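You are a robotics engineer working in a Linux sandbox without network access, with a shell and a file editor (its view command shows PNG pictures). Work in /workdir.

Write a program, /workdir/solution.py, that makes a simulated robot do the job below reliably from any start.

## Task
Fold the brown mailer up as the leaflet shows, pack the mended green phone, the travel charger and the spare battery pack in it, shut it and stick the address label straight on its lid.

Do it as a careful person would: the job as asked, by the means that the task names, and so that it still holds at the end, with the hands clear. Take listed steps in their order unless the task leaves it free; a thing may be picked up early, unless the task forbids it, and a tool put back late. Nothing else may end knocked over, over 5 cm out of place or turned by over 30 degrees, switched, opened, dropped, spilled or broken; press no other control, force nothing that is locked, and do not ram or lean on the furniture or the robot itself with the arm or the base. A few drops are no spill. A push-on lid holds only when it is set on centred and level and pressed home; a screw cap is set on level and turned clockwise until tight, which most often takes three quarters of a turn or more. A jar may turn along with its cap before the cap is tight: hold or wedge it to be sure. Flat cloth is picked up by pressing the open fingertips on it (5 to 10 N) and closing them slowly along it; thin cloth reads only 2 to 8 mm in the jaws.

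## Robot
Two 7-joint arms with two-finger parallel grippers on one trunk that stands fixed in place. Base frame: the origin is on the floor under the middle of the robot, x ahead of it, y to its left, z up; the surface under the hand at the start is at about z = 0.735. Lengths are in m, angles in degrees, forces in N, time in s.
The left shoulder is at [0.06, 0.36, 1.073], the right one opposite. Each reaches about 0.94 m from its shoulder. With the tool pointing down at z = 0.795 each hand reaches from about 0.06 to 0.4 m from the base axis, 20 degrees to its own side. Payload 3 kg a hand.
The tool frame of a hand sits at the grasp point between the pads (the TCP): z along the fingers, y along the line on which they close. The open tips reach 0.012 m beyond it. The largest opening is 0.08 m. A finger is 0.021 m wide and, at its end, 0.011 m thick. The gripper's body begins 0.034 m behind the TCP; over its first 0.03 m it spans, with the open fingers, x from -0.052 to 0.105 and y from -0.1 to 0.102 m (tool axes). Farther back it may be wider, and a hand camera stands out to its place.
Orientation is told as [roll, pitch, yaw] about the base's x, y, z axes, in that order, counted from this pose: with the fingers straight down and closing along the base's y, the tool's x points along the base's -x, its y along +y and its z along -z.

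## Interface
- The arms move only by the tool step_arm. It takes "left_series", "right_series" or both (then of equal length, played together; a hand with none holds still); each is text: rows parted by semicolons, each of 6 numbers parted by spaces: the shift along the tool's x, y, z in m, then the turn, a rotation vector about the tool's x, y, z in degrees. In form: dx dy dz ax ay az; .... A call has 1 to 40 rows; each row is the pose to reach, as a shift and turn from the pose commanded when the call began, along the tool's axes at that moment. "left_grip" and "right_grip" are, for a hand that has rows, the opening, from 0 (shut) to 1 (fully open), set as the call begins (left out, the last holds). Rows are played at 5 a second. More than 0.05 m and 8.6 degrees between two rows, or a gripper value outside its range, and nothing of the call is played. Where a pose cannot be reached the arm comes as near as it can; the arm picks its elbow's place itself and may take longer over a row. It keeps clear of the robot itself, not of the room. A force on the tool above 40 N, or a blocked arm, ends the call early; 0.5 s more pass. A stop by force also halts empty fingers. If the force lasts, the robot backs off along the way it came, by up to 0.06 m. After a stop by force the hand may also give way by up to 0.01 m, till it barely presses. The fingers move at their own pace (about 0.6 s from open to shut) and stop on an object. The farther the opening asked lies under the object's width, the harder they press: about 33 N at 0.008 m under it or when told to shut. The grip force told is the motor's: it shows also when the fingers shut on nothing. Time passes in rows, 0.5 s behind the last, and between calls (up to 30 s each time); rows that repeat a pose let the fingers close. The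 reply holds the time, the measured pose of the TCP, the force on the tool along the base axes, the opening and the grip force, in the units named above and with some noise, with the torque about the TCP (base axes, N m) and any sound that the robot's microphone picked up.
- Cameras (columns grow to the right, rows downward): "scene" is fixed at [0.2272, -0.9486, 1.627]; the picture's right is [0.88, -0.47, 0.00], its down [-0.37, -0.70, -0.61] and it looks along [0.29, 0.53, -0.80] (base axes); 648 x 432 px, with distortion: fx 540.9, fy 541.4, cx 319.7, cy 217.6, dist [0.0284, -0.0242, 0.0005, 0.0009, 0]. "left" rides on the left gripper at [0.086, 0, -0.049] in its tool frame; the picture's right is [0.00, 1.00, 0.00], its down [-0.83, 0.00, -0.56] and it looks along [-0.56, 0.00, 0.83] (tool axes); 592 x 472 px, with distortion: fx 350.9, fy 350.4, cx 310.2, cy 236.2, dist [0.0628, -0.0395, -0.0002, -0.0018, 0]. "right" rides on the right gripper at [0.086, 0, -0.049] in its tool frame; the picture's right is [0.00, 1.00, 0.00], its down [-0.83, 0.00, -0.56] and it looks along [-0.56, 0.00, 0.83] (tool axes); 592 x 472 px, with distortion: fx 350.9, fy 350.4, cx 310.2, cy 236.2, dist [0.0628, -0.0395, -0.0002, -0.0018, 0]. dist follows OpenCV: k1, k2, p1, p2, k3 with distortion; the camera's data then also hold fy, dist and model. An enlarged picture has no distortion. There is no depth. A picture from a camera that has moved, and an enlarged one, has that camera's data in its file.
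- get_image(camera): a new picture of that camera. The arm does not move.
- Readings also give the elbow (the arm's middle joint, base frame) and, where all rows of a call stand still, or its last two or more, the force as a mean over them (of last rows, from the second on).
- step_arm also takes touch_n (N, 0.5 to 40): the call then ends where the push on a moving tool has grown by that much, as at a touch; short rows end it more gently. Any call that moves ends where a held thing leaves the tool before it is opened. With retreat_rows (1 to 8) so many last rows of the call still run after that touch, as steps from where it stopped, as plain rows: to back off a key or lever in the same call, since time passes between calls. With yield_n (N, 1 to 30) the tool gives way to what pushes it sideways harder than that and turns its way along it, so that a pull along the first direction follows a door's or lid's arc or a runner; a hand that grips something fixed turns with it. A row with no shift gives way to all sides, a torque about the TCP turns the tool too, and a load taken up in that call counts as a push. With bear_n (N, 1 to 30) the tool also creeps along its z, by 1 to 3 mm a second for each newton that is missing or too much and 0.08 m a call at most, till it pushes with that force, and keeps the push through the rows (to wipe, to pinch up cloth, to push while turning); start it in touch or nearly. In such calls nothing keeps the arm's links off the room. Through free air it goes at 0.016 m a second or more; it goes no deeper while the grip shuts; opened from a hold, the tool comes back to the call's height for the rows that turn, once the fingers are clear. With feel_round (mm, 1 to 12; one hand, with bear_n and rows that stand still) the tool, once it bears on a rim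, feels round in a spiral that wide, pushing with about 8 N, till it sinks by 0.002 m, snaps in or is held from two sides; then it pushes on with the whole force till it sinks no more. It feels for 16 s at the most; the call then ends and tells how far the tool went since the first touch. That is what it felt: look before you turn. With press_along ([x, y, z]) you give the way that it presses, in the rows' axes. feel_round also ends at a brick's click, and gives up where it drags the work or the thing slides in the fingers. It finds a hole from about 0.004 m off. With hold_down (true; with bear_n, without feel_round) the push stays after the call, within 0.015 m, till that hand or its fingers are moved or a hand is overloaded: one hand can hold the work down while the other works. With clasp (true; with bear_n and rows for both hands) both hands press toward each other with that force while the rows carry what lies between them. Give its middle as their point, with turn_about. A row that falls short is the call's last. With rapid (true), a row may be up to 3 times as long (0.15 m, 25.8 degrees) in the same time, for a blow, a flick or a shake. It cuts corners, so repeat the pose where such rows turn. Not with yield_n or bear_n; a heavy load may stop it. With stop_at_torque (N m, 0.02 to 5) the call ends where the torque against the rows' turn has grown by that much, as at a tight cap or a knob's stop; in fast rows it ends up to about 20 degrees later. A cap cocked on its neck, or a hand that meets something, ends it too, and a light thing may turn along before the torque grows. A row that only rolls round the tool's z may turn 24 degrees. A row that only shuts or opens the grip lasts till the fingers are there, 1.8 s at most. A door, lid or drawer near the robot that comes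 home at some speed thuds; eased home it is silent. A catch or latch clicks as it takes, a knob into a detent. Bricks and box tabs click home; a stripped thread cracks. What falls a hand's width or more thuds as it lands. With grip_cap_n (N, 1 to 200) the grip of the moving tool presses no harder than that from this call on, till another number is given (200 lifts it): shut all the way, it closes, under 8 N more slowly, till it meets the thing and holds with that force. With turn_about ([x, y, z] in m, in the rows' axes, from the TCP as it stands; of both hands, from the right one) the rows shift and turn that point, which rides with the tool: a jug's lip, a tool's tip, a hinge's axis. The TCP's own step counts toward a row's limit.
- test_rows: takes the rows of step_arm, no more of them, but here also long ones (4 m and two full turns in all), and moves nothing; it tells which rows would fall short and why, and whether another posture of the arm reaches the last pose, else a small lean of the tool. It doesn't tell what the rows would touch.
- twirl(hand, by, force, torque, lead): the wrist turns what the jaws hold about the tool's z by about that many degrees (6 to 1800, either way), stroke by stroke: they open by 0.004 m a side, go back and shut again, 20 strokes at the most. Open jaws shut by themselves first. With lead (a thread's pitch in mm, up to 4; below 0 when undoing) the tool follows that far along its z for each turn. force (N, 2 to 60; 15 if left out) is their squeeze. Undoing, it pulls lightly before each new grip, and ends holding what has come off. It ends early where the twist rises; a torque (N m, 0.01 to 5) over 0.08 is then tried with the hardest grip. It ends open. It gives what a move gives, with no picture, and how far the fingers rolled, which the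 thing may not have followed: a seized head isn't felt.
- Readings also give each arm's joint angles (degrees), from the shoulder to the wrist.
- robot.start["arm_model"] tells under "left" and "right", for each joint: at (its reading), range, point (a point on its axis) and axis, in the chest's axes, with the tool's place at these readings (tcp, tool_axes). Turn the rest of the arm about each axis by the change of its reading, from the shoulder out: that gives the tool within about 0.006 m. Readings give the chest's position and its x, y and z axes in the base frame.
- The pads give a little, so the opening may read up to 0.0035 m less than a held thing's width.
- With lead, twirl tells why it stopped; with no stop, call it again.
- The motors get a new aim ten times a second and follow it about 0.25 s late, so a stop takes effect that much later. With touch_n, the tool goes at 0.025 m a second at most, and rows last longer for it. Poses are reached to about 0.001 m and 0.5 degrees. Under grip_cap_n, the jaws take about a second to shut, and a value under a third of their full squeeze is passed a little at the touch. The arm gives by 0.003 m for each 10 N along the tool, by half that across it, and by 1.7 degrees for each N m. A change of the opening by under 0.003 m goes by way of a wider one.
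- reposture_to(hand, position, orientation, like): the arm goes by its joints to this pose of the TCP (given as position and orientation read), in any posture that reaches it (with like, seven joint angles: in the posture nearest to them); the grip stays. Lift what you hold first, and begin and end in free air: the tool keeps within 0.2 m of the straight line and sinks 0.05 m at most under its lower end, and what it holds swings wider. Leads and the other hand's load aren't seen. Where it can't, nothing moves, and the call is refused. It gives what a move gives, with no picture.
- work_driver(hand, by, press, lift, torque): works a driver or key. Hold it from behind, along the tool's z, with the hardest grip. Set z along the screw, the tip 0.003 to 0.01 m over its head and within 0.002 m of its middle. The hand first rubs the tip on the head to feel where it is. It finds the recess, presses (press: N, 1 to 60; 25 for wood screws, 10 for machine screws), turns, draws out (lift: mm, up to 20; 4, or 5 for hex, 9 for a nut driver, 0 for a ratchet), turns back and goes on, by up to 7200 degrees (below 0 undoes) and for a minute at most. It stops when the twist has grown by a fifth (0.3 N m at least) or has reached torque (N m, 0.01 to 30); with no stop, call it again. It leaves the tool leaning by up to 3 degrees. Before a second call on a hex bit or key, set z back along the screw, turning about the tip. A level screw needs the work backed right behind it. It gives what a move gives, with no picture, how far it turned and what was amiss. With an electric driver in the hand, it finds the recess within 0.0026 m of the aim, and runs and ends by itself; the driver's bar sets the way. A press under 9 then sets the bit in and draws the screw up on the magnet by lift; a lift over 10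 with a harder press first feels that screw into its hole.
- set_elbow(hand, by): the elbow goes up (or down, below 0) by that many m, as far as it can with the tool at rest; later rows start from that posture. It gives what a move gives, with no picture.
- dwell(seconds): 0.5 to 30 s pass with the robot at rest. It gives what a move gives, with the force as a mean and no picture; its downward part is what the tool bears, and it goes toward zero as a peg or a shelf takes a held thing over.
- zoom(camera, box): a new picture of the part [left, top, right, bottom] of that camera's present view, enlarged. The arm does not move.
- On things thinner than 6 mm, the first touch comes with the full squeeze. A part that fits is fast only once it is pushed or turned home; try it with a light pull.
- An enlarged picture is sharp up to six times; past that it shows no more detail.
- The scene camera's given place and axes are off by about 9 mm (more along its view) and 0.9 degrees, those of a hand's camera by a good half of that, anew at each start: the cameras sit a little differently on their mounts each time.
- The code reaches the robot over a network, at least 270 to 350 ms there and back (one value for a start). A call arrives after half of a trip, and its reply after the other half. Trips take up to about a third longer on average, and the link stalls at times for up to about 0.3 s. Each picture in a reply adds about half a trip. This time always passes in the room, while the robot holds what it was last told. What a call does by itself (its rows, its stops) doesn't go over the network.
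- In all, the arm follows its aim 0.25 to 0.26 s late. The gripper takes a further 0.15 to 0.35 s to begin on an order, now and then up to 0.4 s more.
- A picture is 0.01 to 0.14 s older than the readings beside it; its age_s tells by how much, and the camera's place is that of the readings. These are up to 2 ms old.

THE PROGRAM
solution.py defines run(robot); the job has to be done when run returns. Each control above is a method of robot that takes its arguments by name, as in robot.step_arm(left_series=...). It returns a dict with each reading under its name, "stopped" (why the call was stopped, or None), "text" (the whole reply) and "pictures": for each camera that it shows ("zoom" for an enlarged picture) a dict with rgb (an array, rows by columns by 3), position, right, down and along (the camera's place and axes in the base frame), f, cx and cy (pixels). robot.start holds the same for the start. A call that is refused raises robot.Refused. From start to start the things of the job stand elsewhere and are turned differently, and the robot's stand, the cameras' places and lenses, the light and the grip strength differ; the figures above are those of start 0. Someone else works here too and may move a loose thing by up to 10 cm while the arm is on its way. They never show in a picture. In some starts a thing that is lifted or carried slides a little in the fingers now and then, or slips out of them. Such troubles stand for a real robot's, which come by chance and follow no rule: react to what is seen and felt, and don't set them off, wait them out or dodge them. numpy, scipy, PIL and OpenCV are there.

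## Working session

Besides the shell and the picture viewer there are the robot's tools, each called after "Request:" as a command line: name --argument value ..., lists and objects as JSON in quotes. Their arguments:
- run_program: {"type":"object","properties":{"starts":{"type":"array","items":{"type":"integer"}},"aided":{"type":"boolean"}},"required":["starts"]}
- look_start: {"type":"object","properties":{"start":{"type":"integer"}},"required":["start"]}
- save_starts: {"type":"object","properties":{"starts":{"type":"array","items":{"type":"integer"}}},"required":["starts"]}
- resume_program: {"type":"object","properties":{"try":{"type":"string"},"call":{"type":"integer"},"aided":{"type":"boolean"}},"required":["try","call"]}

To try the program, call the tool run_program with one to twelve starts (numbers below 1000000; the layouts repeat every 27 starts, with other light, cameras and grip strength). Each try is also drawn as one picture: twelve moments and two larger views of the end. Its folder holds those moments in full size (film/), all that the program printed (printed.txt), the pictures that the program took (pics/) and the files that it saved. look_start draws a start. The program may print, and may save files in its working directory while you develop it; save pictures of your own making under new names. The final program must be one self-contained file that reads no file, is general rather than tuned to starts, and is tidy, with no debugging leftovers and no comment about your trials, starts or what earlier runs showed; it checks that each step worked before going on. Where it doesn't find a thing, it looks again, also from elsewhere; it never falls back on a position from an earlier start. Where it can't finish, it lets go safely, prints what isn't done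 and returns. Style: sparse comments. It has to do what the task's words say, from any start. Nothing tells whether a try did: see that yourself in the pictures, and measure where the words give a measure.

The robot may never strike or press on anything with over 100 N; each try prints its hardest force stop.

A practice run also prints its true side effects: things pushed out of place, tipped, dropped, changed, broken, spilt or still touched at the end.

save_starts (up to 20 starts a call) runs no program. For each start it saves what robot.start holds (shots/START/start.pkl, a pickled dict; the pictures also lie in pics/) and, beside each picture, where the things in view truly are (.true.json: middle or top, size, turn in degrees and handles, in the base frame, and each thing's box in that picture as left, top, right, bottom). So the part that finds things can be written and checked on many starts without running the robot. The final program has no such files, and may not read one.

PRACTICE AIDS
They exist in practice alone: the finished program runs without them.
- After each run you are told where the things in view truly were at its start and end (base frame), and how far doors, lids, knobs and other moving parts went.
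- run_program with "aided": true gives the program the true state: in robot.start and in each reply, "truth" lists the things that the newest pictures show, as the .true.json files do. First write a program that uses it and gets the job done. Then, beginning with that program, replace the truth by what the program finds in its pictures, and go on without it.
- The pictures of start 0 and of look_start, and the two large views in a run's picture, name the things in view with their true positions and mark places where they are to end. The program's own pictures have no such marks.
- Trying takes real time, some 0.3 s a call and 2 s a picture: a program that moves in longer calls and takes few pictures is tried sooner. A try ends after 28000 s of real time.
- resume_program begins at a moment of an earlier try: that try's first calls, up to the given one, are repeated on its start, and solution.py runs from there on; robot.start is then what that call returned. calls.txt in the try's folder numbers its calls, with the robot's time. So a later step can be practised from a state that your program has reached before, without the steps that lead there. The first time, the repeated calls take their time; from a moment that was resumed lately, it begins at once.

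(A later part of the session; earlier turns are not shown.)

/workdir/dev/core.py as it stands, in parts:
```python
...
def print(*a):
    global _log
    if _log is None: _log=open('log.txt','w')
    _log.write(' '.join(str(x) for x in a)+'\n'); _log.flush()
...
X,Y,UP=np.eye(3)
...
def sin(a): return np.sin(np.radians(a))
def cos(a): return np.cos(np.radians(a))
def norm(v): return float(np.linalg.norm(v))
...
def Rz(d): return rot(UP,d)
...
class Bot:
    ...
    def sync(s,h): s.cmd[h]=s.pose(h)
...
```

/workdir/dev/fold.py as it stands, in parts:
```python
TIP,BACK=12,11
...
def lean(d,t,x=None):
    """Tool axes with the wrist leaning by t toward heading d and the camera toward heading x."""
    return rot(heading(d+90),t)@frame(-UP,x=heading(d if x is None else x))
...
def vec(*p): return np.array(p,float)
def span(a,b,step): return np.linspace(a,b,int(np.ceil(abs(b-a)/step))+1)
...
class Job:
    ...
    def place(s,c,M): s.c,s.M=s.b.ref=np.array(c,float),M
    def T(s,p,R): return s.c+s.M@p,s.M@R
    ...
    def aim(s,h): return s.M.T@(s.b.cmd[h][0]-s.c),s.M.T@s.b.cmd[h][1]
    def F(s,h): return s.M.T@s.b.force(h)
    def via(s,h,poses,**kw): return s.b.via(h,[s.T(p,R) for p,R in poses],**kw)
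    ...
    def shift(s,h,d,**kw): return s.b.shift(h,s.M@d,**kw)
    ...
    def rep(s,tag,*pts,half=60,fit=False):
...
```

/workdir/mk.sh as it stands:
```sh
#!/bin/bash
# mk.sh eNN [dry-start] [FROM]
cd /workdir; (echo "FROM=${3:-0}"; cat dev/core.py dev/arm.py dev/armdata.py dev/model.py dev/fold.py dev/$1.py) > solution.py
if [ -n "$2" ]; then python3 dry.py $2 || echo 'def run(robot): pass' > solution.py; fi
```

```bash
cd /workdir; cat dev/model.py dev/arm.py; cat dev/e23.py; cat dev/e22.py; cat dry.py; wc dev/armdata.py
```

```text
def _panels():
    P={'B':(None,None,None,[(-93.2,-51.3),(93.2,-51.3),(93.2,51.3),(-93.2,51.3)])}
    P['FW']=('B',(0,-51.3),(-1,0),[(-89.8,-51.3),(-89.8,-111.7),(-10.5,-111.7),(-8,-104.5),(0,-101.2),(8,-104.5),(10.5,-111.7),(89.8,-111.7),(89.8,-51.3)])
    P['BW']=('B',(0,51.3),(1,0),[(89.8,51.3),(89.8,112.2),(-89.8,112.2),(-89.8,51.3)])
    P['L']=('BW',(0,112.2),(1,0),[(82.4,112.2),(82.4,212.2),(-82.4,212.2),(-82.4,112.2)])
    P['TF']=('L',(0,212.2),(1,0),[(77.2,212.2),(77.2,245),(75,254),(69,262),(62,265.6),(54,267),(-54,267),(-62,265.6),(-69,262),(-75,254),(-77.2,245),(-77.2,212.2)])
    for n,g in(('L',-1),('R',1)):
        m=lambda pts:[(g*x,y) for x,y in pts]
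        ear=[(90,55),(133,55),(136.8,58.5),(136.8,94.7),(111.5,108.7),(90,109.8)]
        P[n+'FE']=('FW',(g*90,0),(0,-g),m([(x,-y) for x,y in ear]))
        P[n+'BE']=('BW',(g*90,0),(0,-g),m(ear))
        P[n+'OW']=('B',(g*93.2,0),(0,-g),m([(93.2,-51.3),(99,-52.8),(154.4,-52.8),(154.4,52.8),(99,52.8),(93.2,51.3)]))
        P[n+'WT']=(n+'OW',(g*154.4,0),(0,-g),m([(154.4,-48.7),(161.1,-48.7),(161.1,48.7),(154.4,48.7)]))
        P[n+'IW']=(n+'WT',(g*161.1,0),(0,-g),m([(161.1,-48.7),(219.4,-45.6),(219.4,45.6),(161.1,48.7)]))
        P[n+'LW']=('L',(g*82,0),(0,-g),m([(82,115),(91,117),(103,123),(115,133.5),(125,145),(133.7,156.7),(133.7,186.7),(82,204.4)]))
    return P
PANELS=_panels()
def panel_frames(ang):
    F={}
    for k,(par,piv,ax,pts) in PANELS.items():
        if par is None: F[k]=(np.eye(3),np.zeros(3));continue
        R,t=F[par];Q=rot([*ax,0],ang.get(k,0));p=np.array([*piv,0.])
        F[k]=(R@Q,t+R@(p-Q@p))
    return F
def panel_cloud(ang,step=4):
    out={}
    for k,(R,t) in panel_frames(ang).items():
        pts=np.array(PANELS[k][3],np.float32);lo=pts.min(0);hi=pts.max(0)
        G=[(x,y) for x in np.arange(lo[0],hi[0],step) for y in np.arange(lo[1],hi[1],step) if cv2.pointPolygonTest(pts,(float(x),float(y)),False)>0]
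        for a,b in zip(pts,np.roll(pts,1,0)): G+=list(np.linspace(a,b,int(np.linalg.norm(a-b)/step*2)+2))
        G=np.array(G);out[k]=np.c_[G,np.zeros(len(G))]@R.T+t
    return out
def box_dist(q,lo,hi):
    d=np.maximum(np.array(lo)-q,q-np.array(hi));return np.linalg.norm(np.maximum(d,0),axis=1)+np.minimum(d.max(1),0)
def hand_dist(p,R,w,pts):
    """mm, same frame; distances to fingers, body, camera"""
    q=(pts-p)@R;f=np.c_[q[:,0],np.abs(q[:,1])-w/2,q[:,2]]
    fin=np.minimum(box_dist(f,(-10.5,0,-8),(10.5,11.5,12)),box_dist(f-np.c_[0*f[:,0],np.clip((-8-f[:,2])*.55,0,15),0*f[:,0]],(-10.5,0,-34),(10.5,11.5,-8)))
    body=np.minimum(box_dist(q,(-21,-102,-60),(21,102,-34)),box_dist(q,(-32,-102,-100),(32,102,-55)))
    body=np.minimum(body,box_dist(q,(-46,-90,-200),(46,46,-100)))
    body=np.minimum(body,box_dist(q,(-52,-18,-77),(-20,18,-40)))
    cam=np.minimum(box_dist((q-[93,0,-59])@rot([0,1,0],-34),(-13,-13,-13),(13,13,13)),box_dist((q-[55,0,-85])@rot([0,1,0],-34),(-40,-7,-5),(40,7,5)))
    return fin.min(),body.min(),cam.min()
def skew(a): return np.array([[0,-a[2],a[1]],[a[2],0,-a[0]],[-a[1],a[0],0]])
HAND_BALLS=np.array([(0,y,-52,19) for y in np.linspace(-84,84,9)]+[(0,y*.93,-78,26 if abs(y)>50 else 32) for y in np.linspace(-84,84,9)]
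    +[(0,0,-115,46),(0,0,-140,46),(0,0,-170,46),(0,-62,-120,28),(0,62,-120,28),(92,0,-58,22),(68,0,-75,12),(48,0,-90,12),(-40,0,-52,22),(-40,0,-66,22)])
class Chain:
    def __init__(s,model,chest):
        s.at=np.array(model['at']);s.lim=np.array(model['range'])
        s.pt=(np.array(model['point'])+chest)*1000;s.ax=np.array([unit(a) for a in model['axis']])
        s.p=(np.array(model['tcp'])+chest)*1000;s.R=np.array(model['tool_axes']).T
        s.K=[skew(a) for a in s.ax];s.KK=[k@k for k in s.K]
    def fk(s,q):
        R=np.eye(3);t=np.zeros(3);P=np.empty((7,3));A=np.empty((7,3))
        for i,d in enumerate(np.radians(q-s.at)):
            P[i]=R@s.pt[i]+t;A[i]=R@s.ax[i]
            R=R@(np.eye(3)+np.sin(d)*s.K[i]+(1-np.cos(d))*s.KK[i]);t=P[i]-R@s.pt[i]
        return R@s.p+t,R@s.R,P,A
    def ik(s,p,R,q,n=40,out=None):
        q=np.array(q,float);lo=s.lim[:,0]+2;hi=s.lim[:,1]-2
        for i in range(n):
            pp,RR,P,A=s.fk(q)
            e=np.r_[p-pp,300*np.radians(rotvec(R@RR.T))]
            J=np.vstack([np.cross(A,pp-P).T,300*A.T])
            if out is not None:
                side=unit(np.cross(UP,P[4]-P[0]))*np.sign(P[0,1])
                e=np.r_[e,.3*(sin(out)*norm(np.cross(unit(P[4]-P[0]),P[3]-P[0]))-side@(P[3]-P[0]))]
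                J=np.vstack([J,.3*np.r_[np.cross(A[:3],P[3]-P[:3])@side,0,0,0,0]])
            if norm(e)<.2: break
            d=J.T@np.linalg.solve(J@J.T+100*np.eye(len(e)),e)
            stuck=((q<=lo)&(d<0))|((q>=hi)&(d>0))
            if stuck.any():
                J[:,stuck]=0;d=J.T@np.linalg.solve(J@J.T+100*np.eye(len(e)),e)
            d=np.degrees(d);d*=min(1,15/np.abs(d).max())
            q=np.clip(q+d,lo,hi)
        return q,norm(e[:6])
    def balls(s,q):
        p,R,P,A=s.fk(q)
        w=P[5];z=R[:,2];k=p-z*207
        ex=[(w,55),(k,50),(k-z*35,50),((w+k)/2,50)]
        up=-A[4] if A[4]@(w-P[3])>0 else A[4]
        side=-A[5]*np.sign(P[0,1])
        ex+=[(w+side*75,55),(w+side*82+up*70,42),(w+side*68+up*140,42),(w-side*15,52)]
        ex+=[(w+up*d,60) for d in(200,260,320)]+[(P[3]+A[3]*d,62) for d in(-60,0,60)]
        return np.vstack([np.c_[p+HAND_BALLS[:,:3]@R.T,HAND_BALLS[:,3]],[np.r_[a,r] for a,r in ex]])
def gap(a,b): return (np.linalg.norm(a[:,None,:3]-b[None,:,:3],axis=2)-a[:,None,3]-b[None,:,3]).min()
def run(robot):
    j=Job(robot)
    def s0():
        j.front_wall(); j.rep('FW rest',(0,0,20),half=90,fit=True)
        j.b.shift('right',vec(0,-120,50))
        j.pinch('left',vec(28,-54,47),lean(0,0)); j.carry('left',(550,-240),160); j.release('left')
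    def s1():
        j.back_wall()
        j.let_go('left',60); j.b.go('left',vec(400,50,1000),R0)
        j.shift('right',vec(0,40,30))
    def s2():
        j.turn_box('right',-35,(530,-310),90); j.rep('turned',(0,0,20),half=90,fit=True)
        RH=lean(0,30,180)
        j.fly('left',vec(168,0,120),RH); j.hold('left',(168,0,0),RH,grip=60)
    def s3(): j.ears(-1)
    def s4(): j.side(-1)
    def s4b(): j.lock(-1)
    def s7b(): j.lock(1)
    def s8():
        j.let_go('left',30); j.shift('left',vec(-90,0,40)); j.turn_box('right',40,(480,-330),-90,0); j.rep('moved',(0,0,20),half=90,fit=True)
        j.shift('right',vec(60,0,0)); RH=lean(198,34,198); j.go('left',vec(-120,-50,130),RH); j.hold('left',(-91,-41,63),RH,grip=0)
    def s9():
        h='right'; R=lean(-90,15,-90); P=lambda a:against(vec(50,51.3+70*sin(a)-1.5,61+70*cos(a)),vec(0,-cos(a),sin(a)),R)
        j.A.update(L=None); j.via(h,[(vec(50,-30,135),R),(P(-5),R)],grip=0)
        for a in range(0,80,15): j.via(h,[(P(v),R) for v in span(a,a+15,4)],hold=2); j.rep('lid',(0,60,80),half=70)
        j.via(h,[(P(v),R) for v in span(85,0,8)],hold=2); j.rep('lid',(0,60,80),half=70)
    def s5():
        j.let_go('left',60); j.b.go('left',vec(400,100,1000),R0)
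        j.turn_box('right',0+30,(610,-305),-90,0); j.rep('turned',(0,0,20),half=90,fit=True)
        j.shift('right',vec(120,0,0))
    def s5b():
        RH=lean(198,34,198)
        j.fly('left',vec(-120,-50,130),RH); j.hold('left',(-91,-41,63),RH,grip=0)
    def s6(): j.ears(1)
    def s7(): j.side(1)
    steps=[s0,s1,s2,s3,s4,s4b,s5,s5b,s6,s7,s7b,s8,s9]
    if robot.start['time']<1: j.place(*blank_pose(robot.start['truth'])); k=0
    else: k=FROM; j.place(vec(540,-280,738.5),Rz(0)); j.rep('resumed',(0,0,20),half=130,fit=True)
    if k>0: j.A['FW']=83
    if k>5: j.A.update(LOW=90,LWT=90,LIW=90,LFE=90,LBE=90)
    if k>1: j.top=290; j.A.update(BW=87,TF=26)
    if k in(3,4,5,8,9,10,12): RH=j.aim("left")[1]; j.b.sync("left"); j.b.shift("left",0,hold=4,bear_n=30,hold_down=True,press_along=[float(v) for v in -RH.T@UP])
    for i in range(k,len(steps)):
        j.step=i; print('>> STEP',i,'at time',j.b.last['time']); j.rep('',(0,0,20),half=90,fit=True); steps[i]()
def run(robot):
    j=s=Job(robot); h='right'; s.top=290
    j.place(vec(540,-280,738.5),Rz(0)); j.rep('resumed',(0,0,20),half=130,fit=True)
    R=lean(0,0,-90); P=lambda a:against(vec(60,51.3+70*sin(a)-1.5,61+70*cos(a)),vec(0,-cos(a),sin(a)),R)
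    s.shift(h,vec(60,-30,30))
    j.fly(h,vec(60,-30,135),R,(P(70),R),grip=0)
    j.via(h,[(P(-15),R)],grip=0)
    for a in range(-15,75,15):
        j.via(h,[(P(v),R) for v in span(a,a+15,4)],hold=2,soft=True,touch_n=15); j.rep('lid',(0,60,80),half=70)
        if s.b.last['stopped']: break
    j.via(h,[(P(v),R) for v in span(a,-20,8)],hold=2); j.rep('lid',(0,60,80),half=70)
"""kinematic dry run of solution.py: python3 dry.py START"""
import sys,pickle,json,os,numpy as np
os.chdir('/workdir/tmp')
G={};exec(open('/workdir/solution.py').read(),G)
K=int(os.environ.get('K',0));S=int(sys.argv[1]);st=pickle.load(open('/workdir/shots/%d/start.pkl'%S,'rb'))
t=json.load(open('/workdir/shots/%d/pics/000_scene.true.json'%S));st['truth']=t if isinstance(t,list) else t['things']
class Mock:
    class Refused(Exception): pass
    def __init__(s):
        s.start=st;s.F=[0,0,0];s._n=1;s.t=0;s.ch={h:G['Chain'](st['arm_model'][h],np.array(st['chest position'])) for h in G['HANDS']}
        s.q={h:np.array(st[h+'_joint angles']) for h in s.ch};s.w={h:.08 for h in s.ch}
        s.p={h:(np.array(st[h+'_position'])*1000,G['rpy2R'](st[h+'_orientation'])) for h in s.ch};s.ming=999
    def reply(s,text='',stopped=None):
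        s._n+=1;r={'time':s.t,'text':text,'stopped':stopped}
        for h in s.ch: r.update({h+'_position':s.p[h][0]/1000,h+'_orientation':G['R2rpy'](s.p[h][1]),h+'_force':s.F,h+'_torque':[0,0,0],h+'_gripper_width':max(s.w[h],.002),h+'_gripper_force':0,h+'_joint angles':s.q[h]})
        return r
    def step_arm(s,**k):
        rows={h:[np.array(r.split(),float) for r in k[h+'_series'].split(';')] for h in s.ch if h+'_series' in k};p0=dict(s.p);txt='';stop=None
        n=len(list(rows.values())[0]);assert n<=40
        if 'touch_n' in k: n=max(1,n*2//3);stop='touch';txt='as much as was asked'
        for h in rows:
            if h+'_grip' in k: s.w[h]=k[h+'_grip']*.08;assert 0<=s.w[h]<=.08
        bad=0;g=999
        for i in range(n):
            for h,v in rows.items():
                new=(p0[h][0]+p0[h][1]@v[i][:3]*1000,p0[h][1]@G['Rot'].from_rotvec(v[i][3:],degrees=True).as_matrix())
                d=G['rotvec'](s.p[h][1].T@new[1])
                assert G['norm'](new[0]-s.p[h][0])<=50.01 and G['norm'](d)<=(8.6 if G['norm'](d[:2])>.01 else 24),'row too long'
                s.p[h]=new;s.q[h],e=s.ch[h].ik(*new,s.q[h],n=12);bad=max(bad,e)
            for h in rows: s.check(h,*s.p[h],s.q[h])
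            a,b=[s.ch[h].balls(s.q[h]) for h in s.ch];D=np.linalg.norm(a[:,None,:3]-b[None,:,:3],axis=2)-a[:,None,3]-b[None,:,3]
            if D.min()<g: g=D.min();ij=np.unravel_index(D.argmin(),D.shape);pair=(int(ij[0]),int(ij[1]),JOB[0].M.T@(a[ij[0],:3]-JOB[0].c),JOB[0].M.T@(b[ij[1],:3]-JOB[0].c))
        s.ming=min(s.ming,g)
        if (bad>2 or g<45) and getattr(JOB[0],'step',0)>=K: print('!! call',s._n+1,list(rows),'ik %.0f gap %.0f'%(bad,g),*[s.q[h].round().astype(int) for h in rows],*(pair if g<45 else ()))
        s.t+=n*.2+1;return s.reply(txt,stop)
    def reposture_to(s,hand,position,orientation,like=None):
        for w in G['interp'](s.p[hand],(np.array(position)*1000,G['rpy2R'](orientation)),30,20): s.check(hand,*w)
        s.q[hand]=np.array(like);s.p[hand]=(np.array(position)*1000,G['rpy2R'](orientation));s.t+=3;return s.reply()
    worst={};cl={}
    def check(s,h,p,R,q=None):
        if not JOB or getattr(JOB[0],'step',0)<K or JOB[0].c is None or getattr(JOB[0],'carrying',0): return
        j=JOB[0];key=repr(sorted(j.A.items()))
        if key not in s.cl:
            def ok(k): return k is None or (j.A.get(k,0) is not None and ok(G['PANELS'][k][0]))
            s.cl[key]={k:v for k,v in G['panel_cloud']({k:v or 0 for k,v in j.A.items()},6).items() if ok(k)}
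        p,R=j.M.T@(p-j.c),j.M.T@R
        if p[2]>330: return
        for k,v in s.cl[key].items():
            f,b,c=G['hand_dist'](p,R,s.w[h]*1000,v)
            if np.abs(v[:,2]).max()<1: f=9
            arm=99
            if q is not None and np.abs(v[:,2]).max()>100:
                B=s.ch[h].balls(q)[len(G['HAND_BALLS']):];arm=(np.linalg.norm((v@j.M.T+j.c)[:,None]-B[None,:,:3],axis=2)-B[:,3]).min()
            if np.abs(v[:,2]).max()<1: c+=3
            for nm,x,lim in(('finger',f,0),('body',b,5),('cam',c,7),('arm',arm,15)):
                kk=(s._n+1,h,k,nm)
                if x<lim and x<s.worst.get(kk,(99,))[0]: s.worst[kk]=(x,p)
    def dwell(s,seconds): s.t+=seconds;return s.reply()
    def get_image(s,camera,box=None):
        r=s.reply();r['pictures']={camera:st['pictures'][camera]};T=[dict(x) for x in st['truth']]
        names={x['name'] for x in T}
        for k in('front wall','back wall','lid','tuck flap'):
            if 'brown mailer '+k not in names and len(sys.argv)>2: T.append({'name':'brown mailer '+k,'now':0})
        for x in T:
            if 'now' in x and len(sys.argv)>2: x['now']=float(sys.argv[2])
        r['truth']=T;return r
    zoom=get_image
if 'Job' in G: G['Job'].F=lambda s,h:np.array([20.,20.,20.])*np.sign(s.at(h)+1e-3)
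if 'Job' in G: G['Job'].rep=lambda s,*a,**k:None
G['Bot'].heard=lambda s,w:True
JOB=[]
if 'Job' in G:
    _i=G['Job'].__init__
    def init(s,r): _i(s,r);JOB.append(s)
    G['Job'].__init__=init
    _c=G['Job'].carry
    def carry(s,*a,**k):
        s.carrying=1;r=_c(s,*a,**k);s.carrying=0;return r
    G['Job'].carry=carry
m=Mock();G['run'](m);seen={}
for k,v in m.worst.items(): seen.setdefault(k[1:],[]).append('#%d:%.0f'%(k[0],v[0]))
[print('  near',*k,*v) for k,v in seen.items()];print('dry ok gap %.0f'%m.ming,m._n,'calls',round(m.t),'s')
   1  180 1436 dev/armdata.py
```

View /workdir/tmp/leaf2.png

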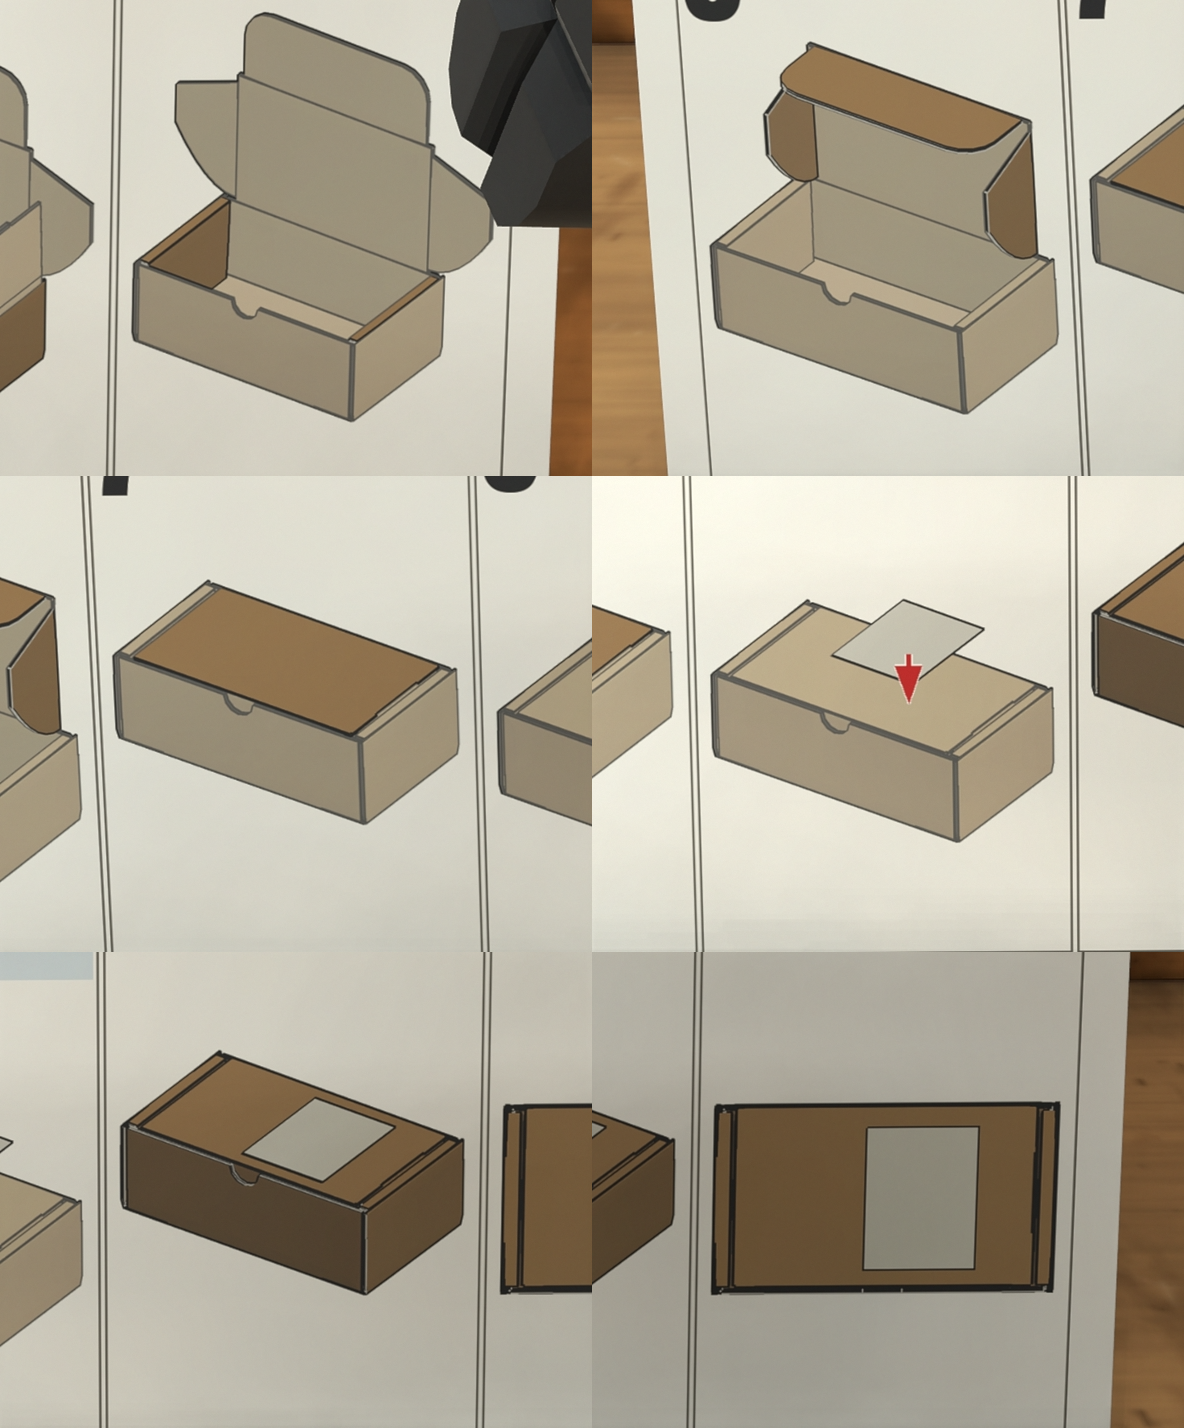

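```bash
cd /workdir; ls runs/080*/ runs/080*/pics | tail -30; python3 - <<'E'
import json
t=json.load(open('shots/7/pics/000_scene.true.json'))
t=t if isinstance(t,list) else t['things']
for x in t: print(x)
E
ls runs; nproc
```

```text
303_zoom.json
303_zoom.png
304_zoom.json
304_zoom.png
306_zoom.json
306_zoom.png
307_zoom.json
307_zoom.png
312_zoom.json
312_zoom.png
313_zoom.json
313_zoom.png
318_zoom.json
318_zoom.png
320_zoom.json
320_zoom.png
323_zoom.json
323_zoom.png
325_zoom.json
325_zoom.png
328_zoom.json
328_zoom.png
330_zoom.json
330_zoom.png
331_zoom.json
331_zoom.png
344_zoom.json
344_zoom.png
352_zoom.json
352_zoom.png
{'name': 'brown mailer', 'centre': [0.547, -0.282, 0.738], 'size': [0.186, 0.103, 0.003], 'yaw': 132.0, 'tilt': 0, 'foot_top_z': [0.737, 0.74], 'box': [193, 253, 303, 275]}
{'name': 'mended green phone', 'centre': [0.558, -0.632, 0.743], 'size': [0.048, 0.112, 0.016], 'yaw': 1.0, 'tilt': 0, 'foot_top_z': [0.735, 0.751], 'box': [378, 300, 460, 342]}
{'name': 'brown mailer inside', 'top': [0.544, -0.285, 0.74], 'size': [0.142, 0.076], 'yaw': 132.0}
{'name': 'travel charger', 'centre': [0.399, -0.657, 0.745], 'size': [0.036, 0.061, 0.021], 'yaw': 134.0, 'tilt': 0, 'foot_top_z': [0.735, 0.756], 'box': [347, 349, 379, 386]}
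{'name': 'spare battery pack', 'centre': [0.644, -0.739, 0.743], 'size': [0.044, 0.062, 0.017], 'yaw': 92.0, 'tilt': 0, 'foot_top_z': [0.735, 0.752], 'box': [492, 306, 541, 341]}
{'name': 'address label', 'centre': [0.466, 0.021, 0.81], 'size': [0.062, 0.08, 0.0], 'yaw': -95.0, 'tilt': 0, 'foot_top_z': [0.81, 0.811], 'box': [93, 196, 144, 211]}
{'name': 'brown mailer right front ear', 'centre': [0.533, -0.145, 0.738], 'handles': [[0.519, -0.135, 0.738]], 'moves': 'turns', 'axis': [0.75, 0.66, 0.0], 'pivot': [0.549, -0.16, 0.738], 'now': -0.0, 'shut_open': [90.0, 0.0], 'box': [182, 242, 213, 253]}
{'name': 'label feeder', 'centre': [0.509, 0.017, 0.772], 'size': [0.12, 0.118, 0.075], 'yaw': -95.0, 'tilt': 0, 'foot_top_z': [0.735, 0.81], 'box': [101, 190, 181, 246]}
{'name': 'brown mailer front wall', 'centre': [0.608, -0.228, 0.738], 'moves': 'turns', 'axis': [0.66, -0.75, 0.0], 'pivot': [0.586, -0.248, 0.738], 'now': 0.0, 'shut_open': [90.0, 0.0], 'box': [207, 241, 303, 253]}
{'name': 'brown mailer left lid wing', 'centre': [0.495, -0.468, 0.738], 'handles': [[0.502, -0.491, 0.738]], 'moves': 'turns', 'axis': [-0.75, -0.66, 0.0], 'pivot': [0.481, -0.45, 0.738], 'now': 0.0, 'shut_open': [90.0, 0.0], 'box': [289, 290, 324, 317]}
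{'name': 'brown mailer right outer wall', 'centre': [0.465, -0.189, 0.738], 'moves': 'turns', 'axis': [0.75, 0.66, 0.0], 'pivot': [0.485, -0.212, 0.738], 'now': -0.0, 'shut_open': [90.0, 0.0], 'box': [157, 252, 204, 275]}
{'name': 'brown mailer tuck flap', 'centre': [0.368, -0.441, 0.738], 'handles': [[0.354, -0.454, 0.738]], 'moves': 'turns', 'axis': [-0.66, 0.75, 0.0], 'pivot': [0.388, -0.423, 0.738], 'now': -0.0, 'shut_open': [90.0, 0.0], 'box': [173, 317, 285, 338]}
{'name': 'brown mailer right wall top', 'centre': [0.442, -0.164, 0.738], 'moves': 'turns', 'axis': [0.75, 0.66, 0.0], 'pivot': [0.445, -0.167, 0.738], 'now': -0.0, 'shut_open': [90.0, 0.0], 'box': [154, 253, 172, 275]}
{'name': 'brown mailer lid', 'centre': [0.425, -0.39, 0.738], 'moves': 'turns', 'axis': [-0.66, 0.75, 0.0], 'pivot': [0.463, -0.357, 0.738], 'now': -0.0, 'shut_open': [90.0, 0.0], 'box': [176, 288, 293, 319]}
{'name': 'brown mailer right inner wall', 'centre': [0.421, -0.139, 0.738], 'handles': [[0.406, -0.123, 0.738]], 'moves': 'turns', 'axis': [0.75, 0.66, 0.0], 'pivot': [0.44, -0.162, 0.738], 'now': -0.0, 'shut_open': [90.0, 0.0], 'box': [120, 253, 169, 275]}
{'name': 'brown mailer left back ear', 'centre': [0.561, -0.42, 0.738], 'handles': [[0.575, -0.43, 0.738]], 'moves': 'turns', 'axis': [-0.75, -0.66, 0.0], 'pivot': [0.545, -0.404, 0.738], 'now': 0.0, 'shut_open': [90.0, 0.0], 'box': [297, 275, 326, 290]}
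002_start0
003_start0
004_start0
005_start10
006_start10
007_start15
008_start15
009_start12
010_start12
011_start10
012_start12
013_start15
014_start15
015_start15
016_start15
017_start15
018_start15
019_start8
020_start8
021_start8
022_start8
023_start8
024_start15
025_start15
026_start15
027_start15
028_start15
029_start15
030_start15
031_start15
032_start15
033_start15
034_start15
035_start15
036_start15
037_start15
038_start15
039_start8
040_start8
041_start8
042_start8
043_start7
044_start7
045_start7
046_start7
047_start7
048_start7
049_start7
050_start7
051_start7
052_start7
053_start7
054_start8
055_start7
056_start7
057_start7
058_start7
059_start7
060_start7
061_start7
062_start7
063_start7
064_start7
065_start7
066_start7
067_start7
068_start7
069_start7
070_start7
071_start7
072_start0
072_start1
072_start2
072_start7
073_start7
074_start7
075_start7
076_start7
077_start7
078_start7
079_start7
080_start7
081_start7
2
```

```bash
cd /workdir; for r in 068 067 069; do echo $r; grep -n "" runs/${r}_start7/log.txt | cut -c1-120 | sed -n 20,75p; break; done; tail -32 runs/081_start7/log.txt | cut -c1-170; cat dev/armdata.py | cut -c1-300
```

```text
068
20:#20 t=259 r [-96.9 -25.5  41. ] err [ 0.5  0.6 -0.3] 0.1 F [-1.2 -0.2  0. ] w 0.0 g 96 
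21:>> front ear 100 FW=79 LBE=80 LFE=130 RBE=-13 RFE=-10 RIW=1 RWT=-1 ([0.529, -0.312, 0.739], 90.0, 0)
22:#22 t=263 r [-67.2 -32.2  41.7] err [-1.4 -0.3  0.4] 0.1 F [-0.7  0.4  1.3] w 0.0 g 72 
23:>> front ear bent FW=72 LBE=80 LFE=157 RBE=-13 RFE=-10 RIW=1 RWT=-1 ([0.529, -0.312, 0.739], 90.0, 0)
24:#24 t=266 r [-117.8  -25.4   96.1] err [-1.3  0.8 -0.2] 0.2 F [ 0.6 -0.1 -0.3] w 0.0 g 118 
25:>> front ear rest LBE=80 LFE=85 RBE=-13 RFE=-10 RIW=1 RWT=-1 ([0.529, -0.312, 0.739], 90.0, 0)
26:>> STEP 4 at time 266.4
27:>>  LBE=80 LFE=85 RBE=-13 RFE=-10 RIW=1 RWT=-1 ([0.529, -0.312, 0.739], 90.0, 0)
28:#28 t=270 r [-235.7  -22.3   80. ] err [0.3 1.7 0. ] 0.3 F [ 1.7 -0.5  0.3] w 0.0 g 230 
29:>> ears done LFE=85 RBE=-13 RFE=-10 RIW=1 RWT=-1 ([0.529, -0.312, 0.739], 90.0, 0)
30:#31 t=273 r [-235.7  -24.6   15.6] err [ 0.7 -0.6  1.1] 0.2 F [ 0.2  0.  -0.2] w 0.0 g 229 
31:#32 t=275 r [-235.6  -25.1   12.7] err [ 0.8 -1.1  1.3] 0.2 F [ 0.7 -0.2  0.1] w 0.0 g 229 
32:#33 t=276 r [-236.5  -24.9   11.6] err [-0.1 -0.9  1. ] 0.2 F [ 0.2 -0.1  0.1] w 0.0 g 229 
33:#34 t=278 r [-232.   -24.2   10.7] err [-7.8 -0.2  0.1] 0.2 F [ 0.1 -0.4 -0.2] w 0.0 g 225 touch
34:#35 t=280 r [-232.   -24.2   10.7] err [-0.  -0.2 -0.3] 0.2 F [-0.1 -0.1  0. ] w 0.0 g 225 
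35:#36 t=281 r [-232.   -24.2   10.7] err [-0.  -0.2 -0.7] 0.2 F [0.2 0.1 0. ] w 0.0 g 226 
36:#37 t=283 r [-232.   -24.2   10.7] err [-0.  -0.2 -1.1] 0.2 F [0.2 0.  0.1] w 0.0 g 225 
37:#38 t=285 r [-230.4  -24.6   11.1] err [-1.4 -0.6 -0.7] 0.2 F [-2.5  0.9  0.4] w 0.0 g 223 
38:#39 t=287 r [-230.1  -24.4   11.3] err [-3.6 -0.4 -0.5] 0.4 F [-7.9 -2.4 -0.1] w 0.0 g 223 
39:#40 t=289 r [-229.8  -24.2   17.2] err [-3.6 -0.2 -0. ] 0.4 F [-6.9 -1.8  1.3] w 0.0 g 223 
40:#41 t=294 r [-208.7  -24.1   59.1] err [-2.6 -0.1  1.7] 0.3 F [-3.3 -0.8  1.5] w 0.0 g 202 
41:>> pried True LBE=80 LFE=85 LIW=36 LWT=15 RBE=-13 RFE=-10 RIW=1 RWT=-1 ([0.529, -0.312, 0.739], 90.0, 0)
42:#43 t=297 r [-244.5  -24.    17.5] err [-0.2  0.  -0.6] 0.2 F [-1.1  0.4 -0.3] w 0.0 g 237 
43:#44 t=298 r [-253.4  -25.1   38.5] err [ 0.9 -1.1  0.4] 0.2 F [-0.5 -0.2 -0.1] w 0.0 g 246 
44:>> side pried LIW=14 RBE=-13 RFE=-10 RIW=1 RWT=-1 ([0.529, -0.312, 0.739], 90.0, 0)
45:#46 t=302 r [-44.8 -63.1  56.1] err [ 0.2 -0.1  0.1] 0.2 F [-0.4 -5.6  0.5] w 0.0 g 70 
46:>> FW pushed BW=72 FW=93 LBE=80 LFE=85 RBE=-13 RFE=-10 RIW=1 RWT=-1 ([0.528, -0.312, 0.739], 90.0, 0)
47:#49 t=308 r [-44.9  23.9 202.2] err [ 0.1 -1.1  0.2] 0.1 F [0.9 0.7 0.3] w 0.0 g 101 
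48:>> BW pushed L=6 RBE=-13 RFE=-10 RIW=1 RWT=-1 TF=26 ([0.528, -0.312, 0.739], 90.0, 0)
49:#52 t=312 r [-231.   -22.2  260.1] err [-1.  -2.2  0.1] 0.3 F [ 0.5 -0.9  0. ] w 0.0 g 291 
50:>> squared BW=87 FW=87 L=2 RBE=-13 RFE=-10 RIW=1 RWT=-1 ([0.528, -0.312, 0.739], 90.0, 0)
51:#55 t=322 r [-100.6   -9.4  112.7] err [-0.5  0.6  0.7] 0.3 F [ 0.5 -0.9  0.3] w 0.0 g 103 
52:#56 t=323 r [-95.4 -10.2 111.4] err [ 0.  -0.2 -0.2] 0.3 F [ 0.2  0.  -0.1] w 0.0 g 98 
53:>> side up L=2 LBE=80 LFE=85 RBE=-13 RFE=-10 RIW=1 RWT=-1 ([0.529, -0.312, 0.739], 90.0, 0)
54:>>  L=2 LBE=80 LFE=85 RBE=-13 RFE=-10 RIW=1 RWT=-1 ([0.529, -0.312, 0.739], 90.0, 0)
55:#60 t=327 r [-77.1 -10.9 104. ] err [-0.4 -0.9 -1.2] 0.3 F [-0.3 -0.1 -0.1] w 0.0 g 79 
56:>> side 45 FW=87 L=2 LBE=80 LFE=85 RBE=-13 RFE=-10 RIW=1 RWT=-1 ([0.529, -0.312, 0.739], 90.0, 0)
57:>>  FW=87 L=2 LBE=80 LFE=85 RBE=-13 RFE=-10 RIW=1 RWT=-1 ([0.529, -0.312, 0.739], 90.0, 0)
58:#64 t=330 r [-85.3 -11.1 104.8] err [ 1.4 -1.1 -0.4] 0.3 F [ 0.  -0.3 -0.5] w 19.9 g 86 
59:#65 t=331 r [-96.3 -10.7 104.9] err [ 0.4 -0.7 -0.3] 0.1 F [-0.3 -0.4  0.8] w 39.7 g 97 
60:#66 t=333 r [-106.7  -10.8  105.8] err [ 0.  -0.8  0.6] 0.2 F [ 0.1 -1.2 -0.8] w 60.1 g 107 
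61:#67 t=336 r [-90.4 -10.   75. ] err [0.4 0.  0. ] 0.2 F [0.7 0.1 0.4] w 60.1 g 85 
62:>> side 95 LBE=80 LFE=85 LWT=-1 RBE=-13 RFE=-10 RIW=1 RWT=-1 ([0.529, -0.312, 0.739], 90.0, 0)
63:>>  LBE=80 LFE=85 LWT=-1 RBE=-13 RFE=-10 RIW=1 RWT=-1 ([0.529, -0.312, 0.739], 90.0, 0)
64:#71 t=340 r [-69.3  -9.6  64.7] err [ 0.6  0.4 -0.3] 0.2 F [ 0.2 -1.5  0.3] w 51.8 g 65 
65:#72 t=341 r [-73.5  -9.8  57.4] err [0.4 0.2 0.4] 0.2 F [-0.6  0.5 -0.5] w 44.1 g 69 
66:>> side w44 FW=87 LBE=80 LFE=85 RBE=-13 RFE=-10 RIW=1 RWT=-1 ([0.529, -0.312, 0.739], 90.0, 0)
67:#74 t=344 r [-73.3  -8.7  45.7] err [0.6 1.3 0.7] 0.2 F [-0.2  0.3  0.3] w 44.1 g 69 
68:>> side w44 FW=87 LBE=80 LFE=86 LWT=-1 RBE=-13 RFE=-10 RIW=1 RWT=-1 ([0.529, -0.312, 0.739], 90.0, 0)
69:#76 t=346 r [-77.8  -9.9  42. ] err [0.1 0.1 0. ] 0.2 F [ 0.  -0.9  0.4] w 36.0 g 73 
70:>> side w36 FW=87 LBE=80 LFE=85 LWT=-1 RBE=-13 RFE=-10 RIW=1 RWT=-1 ([0.529, -0.312, 0.739], 90.0, 0)
71:#78 t=347 r [-82.6  -9.1  42.2] err [-0.7  0.9  0.2] 0.2 F [ 0.2  0.4 -0.2] w 28.2 g 79 
72:>> side w28 FW=86 LBE=80 LFE=85 LWT=-1 RBE=-13 RFE=-10 RIW=1 RWT=-1 ([0.529, -0.312, 0.739], 90.0, 0)
73:#80 t=349 r [-86.3  -9.2  41.6] err [-0.4  0.8 -0.4] 0.3 F [ 0.5  0.8 -0.3] w 20.1 g 82 
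74:#81 t=350 r [-88.2  -9.   41.5] err [ 0.7  1.  -0.5] 0.3 F [ 0.5  0.1 -1. ] w 13.9 g 83 
75:>> side w14 LBE=80 LFE=86 LWT=-1 RBE=-13 RFE=-10 RIW=1 RWT=-1 ([0.529, -0.312, 0.739], 90.0, 0)
>> resumed BW=83 FW=84 LBE=90 LIW=99 LOW=90 LWT=80 RFE=89 RIW=95 RWT=84 ([0.48, -0.331, 0.739], -90.0, 0)
#4 t=590 r [ 159.3 -140.1  159.9] err [1.  0.9 1.8] 0.0 F [ 0.2 -0.5  0.8] w 39.8 g 193 
#5 t=592 r [ 159.7 -139.6  166.3] err [   1.4    1.4 -123.7] 0.0 F [-0.5  0.4  0.2] w 39.8 g 196 right hand out of reach, approached as far as the arm can: row 1 (row 1: 
[array([ 45. ,  44.8,  18.8, 106.8,  40.9,  -5.2, -59.5]), array([-164.8,    9. ,  128. ,  152.7, -163.9,  -17.5,   37.7])]
ARM={'left': {'at': [30.74, 29.12, 3.68, 84.32, -1.95, 66.62, 34.76], 'range': [[-164.0, 164.0], [-99.0, 99.0], [-164.0, 164.0], [6.0, 174.0], [-164.0, 164.0], [-33.0, 179.0], [-209.0, 119.0]], 'point': [[0.06, 0.36, 0.0], [0.06, 0.36, 0.0], [0.1922, 0.2814, 0.2761], [0.2513, 0.2401, 0.236], [0.5694
```

```bash
cd /workdir; f=$(grep -l "FW bent" runs/06*/log.txt | tail -1); echo $f; grep -B6 -E "FW bent|BW 20|BW 77|BW 105|BW bent" $f | cut -c1-120 | grep -v "^--" | head -40
```

```text
runs/064_start7/log.txt
#31 t=66 l [ 55.1 -19.3  43.7] err [ 0.1 -5.8  5.4] 0.5 F [  0.6 -10.8   4.4] w 0.0 g 80 
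   wall 144.9
#32 t=68 l [ 55.1 -18.   41. ] err [ 0.1 -6.1  6.1] 0.4 F [  1.8 -11.4   6.1] w 0.0 g 79 
   wall 148.1
#33 t=70 l [ 55.2 -16.8  39.1] err [ 0.2 -6.1  6.8] 0.3 F [  6.4 -10.6  10.1] w 0.0 g 78 
   wall 150.5
>> FW bent FW=148 RFE=-27 ([0.547, -0.283, 0.738], 132.0, 0)
#66 t=137 l [171.5   0.6  58.5] err [ 1.5  0.6 -1.5] 0.1 F [-0.4  0.7 -0.6] w 69.4 g 232 
#67 t=139 l [169.3   1.3  22.8] err [-0.7  1.3 -1. ] 0.1 F [-0.1  0.4  0. ] w 59.8 g 244 
#68 t=142 l [170.5  -0.3  17.1] err [ 0.5 -0.3  9.3] 0.1 F [ 0.3 -0.6  0.2] w 59.8 g 248 touch
#69 t=144 l [170.2  -0.2  16.5] err [ 0.2 -0.2 -0.6] 0.3 F [ 5.4 -5.  20.2] w 59.3 g 248 
#70 t=146 l [170.4  -0.2  16.5] err [-1.9  1.9  0. ] 0.8 F [ 1.3 -2.4 30. ] w 59.3 g 250 
#71 t=153 r [-15.9 253.3  69.3] err [-0.9 -0.8 -0.8] 0.1 F [0.1 0.8 0.2] w 0.2 g 238 
>> BW 20 FW=87 L=7 RFE=-10 TF=33 ([0.543, -0.24, 0.739], 160.0, 0)
#73 t=158 r [-13.6 105.5 158. ] err [ 1.4  0.1 -0.6] 0.2 F [0.6 2.7 4. ] w 0.2 g 159 
>> BW 77 BW=68 L=12 RFE=-10 TF=29 ([0.543, -0.24, 0.739], 160.0, 0)
#75 t=163 r [-15.7  52.4  57.7] err [-0.7 -0.7 -1.7] 0.3 F [-1.6  2.3  1.3] w 0.2 g 81 
>> BW 105 BW=106 FW=87 RFE=-10 ([0.543, -0.24, 0.739], 160.0, 0)
#79 t=171 r [-15.3  19.2  42.5] err [-0.3  2.2  2.9] 0.2 F [3.3 9.6 9.6] w 0.2 g 56 
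   wall 145.2
#80 t=172 r [-15.3  17.4  40.4] err [-0.3  2.5  4. ] 0.2 F [ 3.3 10.2 13.9] w 0.2 g 56 
   wall 148.1
#81 t=174 r [-15.2  15.9  38.5] err [-0.2  2.3  4.6] 0.3 F [ 3.6 10.8 16.6] w 0.2 g 56 
   wall 150.6
>> BW bent BW=150 FW=87 L=-6 LBE=-31 RBE=-31 RFE=-10 RLW=-17 ([0.544, -0.239, 0.738], 160.0, 0)
```

```bash
cd /workdir; python3 - <<'E'
import json,cv2,numpy as np
ims=[]
for s in (10,7,5,12):
    im=cv2.imread('shots/%d/pics/000_scene.png'%s); ims.append(im)
cv2.imwrite('tmp/m.png',np.vstack([np.hstack(ims[:2]),np.hstack(ims[2:])]))
for s in range(20):
    t=json.load(open('shots/%d/pics/000_scene.true.json'%s));t=t if isinstance(t,list) else t['things'];T={x['name']:x for x in t}
    o=''
    for n in('mended green phone','travel charger','spare battery pack','label feeder'):
        if n in T: c=T[n]['centre'];o+=' %s(%.0f,%.0f,%.0f)r%.0f'%(n.split()[-1][:4],c[0]*1e3,c[1]*1e3,T[n]['yaw'],1e3*np.hypot(c[0]-.06,abs(c[1])-.36))+str([round(v*1000) for v in T[n]['size']])*(s in(0,9,15))
    print(s,o)
E
```

```text
0  phon(542,-722,-79)r603[48, 112, 16] char(598,-630,-175)r602[36, 61, 21] pack(654,-727,80)r698[44, 62, 17] feed(576,-34,-89)r610[120, 118, 75]
1  phon(437,-705,26)r511 char(576,-642,-149)r588 pack(824,-610,66)r804 feed(566,15,-90)r612
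2  phon(422,-592,-109)r430 char(430,-713,131)r511 pack(787,-601,-107)r766 feed(566,15,-90)r612
3  phon(678,-736,92)r723 char(537,-718,-96)r596 pack(502,-609,-108)r507 feed(623,14,-89)r661
4  phon(402,-824,-69)r576 char(458,-729,-8)r543 pack(550,-777,136)r643 feed(516,-85,-90)r533
5  phon(423,-707,-87)r502 char(546,-668,-78)r575 pack(637,-667,-69)r654 feed(505,-37,-89)r550
6  phon(483,-638,-170)r506 char(700,-617,77)r690 pack(836,-610,-79)r815 feed(662,21,-88)r691
7  phon(558,-632,1)r567 char(399,-657,134)r451 pack(644,-739,92)r696 feed(509,17,-95)r565
8  phon(410,-639,100)r448 char(517,-763,-76)r609 pack(721,-733,151)r759 feed(582,-31,-92)r617
9  phon(531,-611,102)r534[48, 112, 16] char(557,-705,-97)r605[36, 61, 21] pack(745,-605,85)r727[44, 62, 17] feed(616,15,-90)r654[120, 118, 75]
10  phon(349,-674,-160)r427 char(482,-625,124)r498 pack(575,-665,-141)r599 feed(501,23,-89)r555
11  phon(539,-695,30)r585 char(416,-724,-125)r509 pack(649,-767,9)r716 feed(559,15,-87)r607
12  phon(413,-694,-163)r486 char(598,-730,116)r653 pack(702,-656,-77)r707 feed(489,-31,-87)r541
13  phon(527,-579,-12)r516 char(693,-676,-65)r707 pack(606,-667,0)r626 feed(666,15,-90)r697
14  phon(511,-658,7)r541 char(762,-649,56)r759 pack(630,-633,-75)r632 feed(598,16,-87)r639
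15  phon(439,-641,-89)r472[48, 112, 16] char(737,-673,-80)r746[36, 61, 21] pack(579,-725,26)r634[44, 62, 17] feed(572,-32,-87)r608[120, 118, 75]
16  phon(591,-783,87)r679 char(477,-784,-68)r595 pack(609,-705,-65)r648 feed(628,-30,-93)r657
17  phon(463,-715,-80)r537 char(572,-687,-82)r608 pack(726,-541,23)r690 feed(566,-35,-90)r601
18  phon(563,-793,-168)r664 char(433,-670,-5)r485 pack(664,-697,81)r692 feed(576,-32,-90)r611
19  phon(484,-778,152)r595 char(627,-685,-84)r654 pack(576,-643,84)r589 feed(612,-31,-92)r643
```

View /workdir/tmp/m.png

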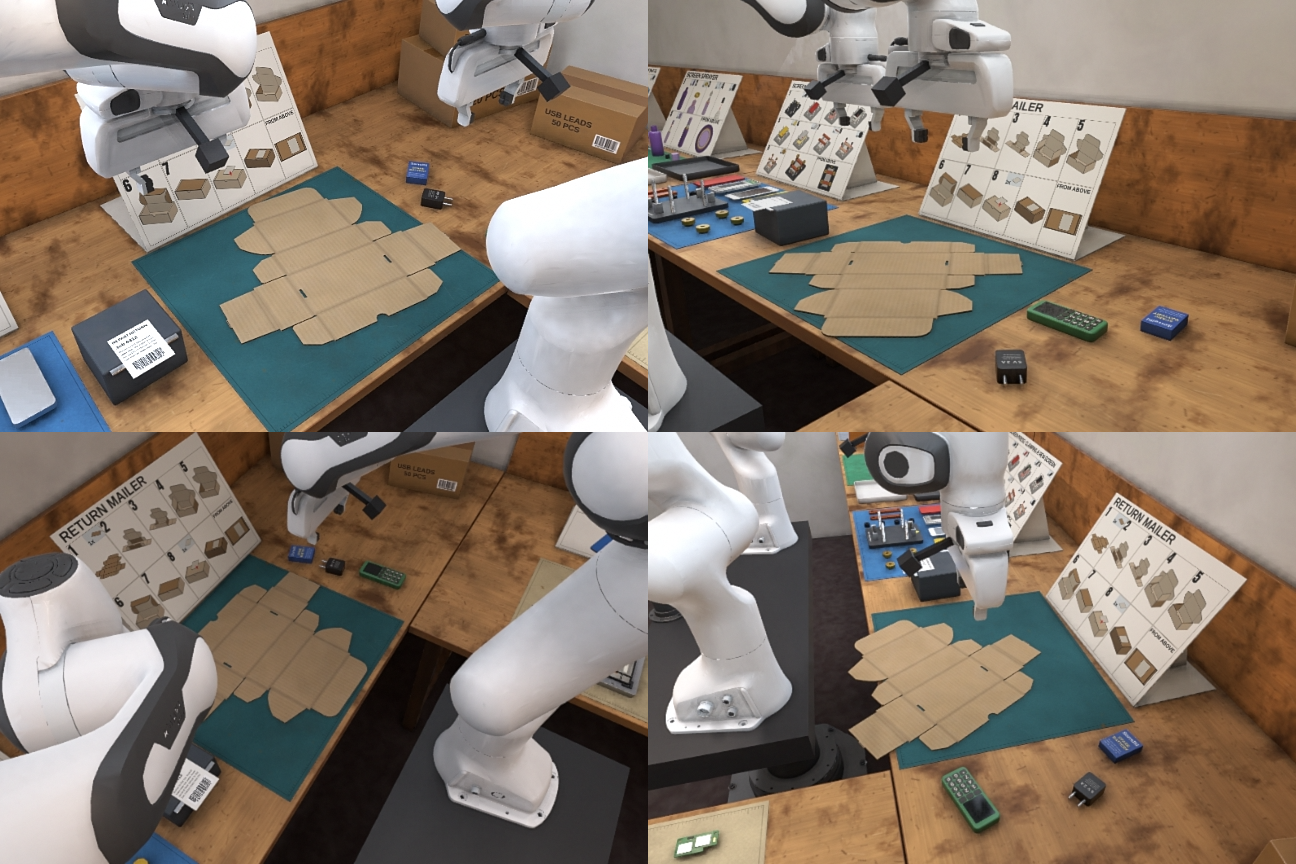

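```bash
cd /workdir; cat > dev/e22.py <<'E'
def run(robot):
    j=s=Job(robot); h='right'; s.top=290; b=s.b
    j.place(vec(540,-280,738.5),Rz(0)); j.rep('resumed',(0,0,20),half=130,fit=True)
    RH=j.aim("left")[1]; b.sync("left"); b.shift("left",0,hold=4,bear_n=30,hold_down=True,press_along=[float(v) for v in -RH.T@UP])
    R=lean(-90,12); P=lambda a:(vec(55,51.3+94*sin(a)-1.5,61+94*cos(a))-R@vec(-9,0,TIP),R)
    s.via(h,[(vec(75,-30,170),R),P(-8)],grip=0)
    for a in range(-8,75,12):
        j.via(h,[P(v) for v in span(a,a+12,3)],hold=3,soft=True); j.rep('lid %d'%(a+12),(0,60,80),half=60)
        if s.b.last['stopped'] or norm(s.F(h))>11: break
    j.via(h,[P(v) for v in span(a,-10,8)],hold=2); j.rep('lid rest',(0,60,80),half=60)
E
./mk.sh e22
```

```text
(no output)
```

Request:
resume_program --try "080" --call 279 --aided true

```text
refused: try: one of 072_start1, 072_start7, 072_start0, 073_start7, 074_start7, 075_start7, 076_start7, 077_start7, 078_start7, 079_start7, 080_start7, 081_start7
```

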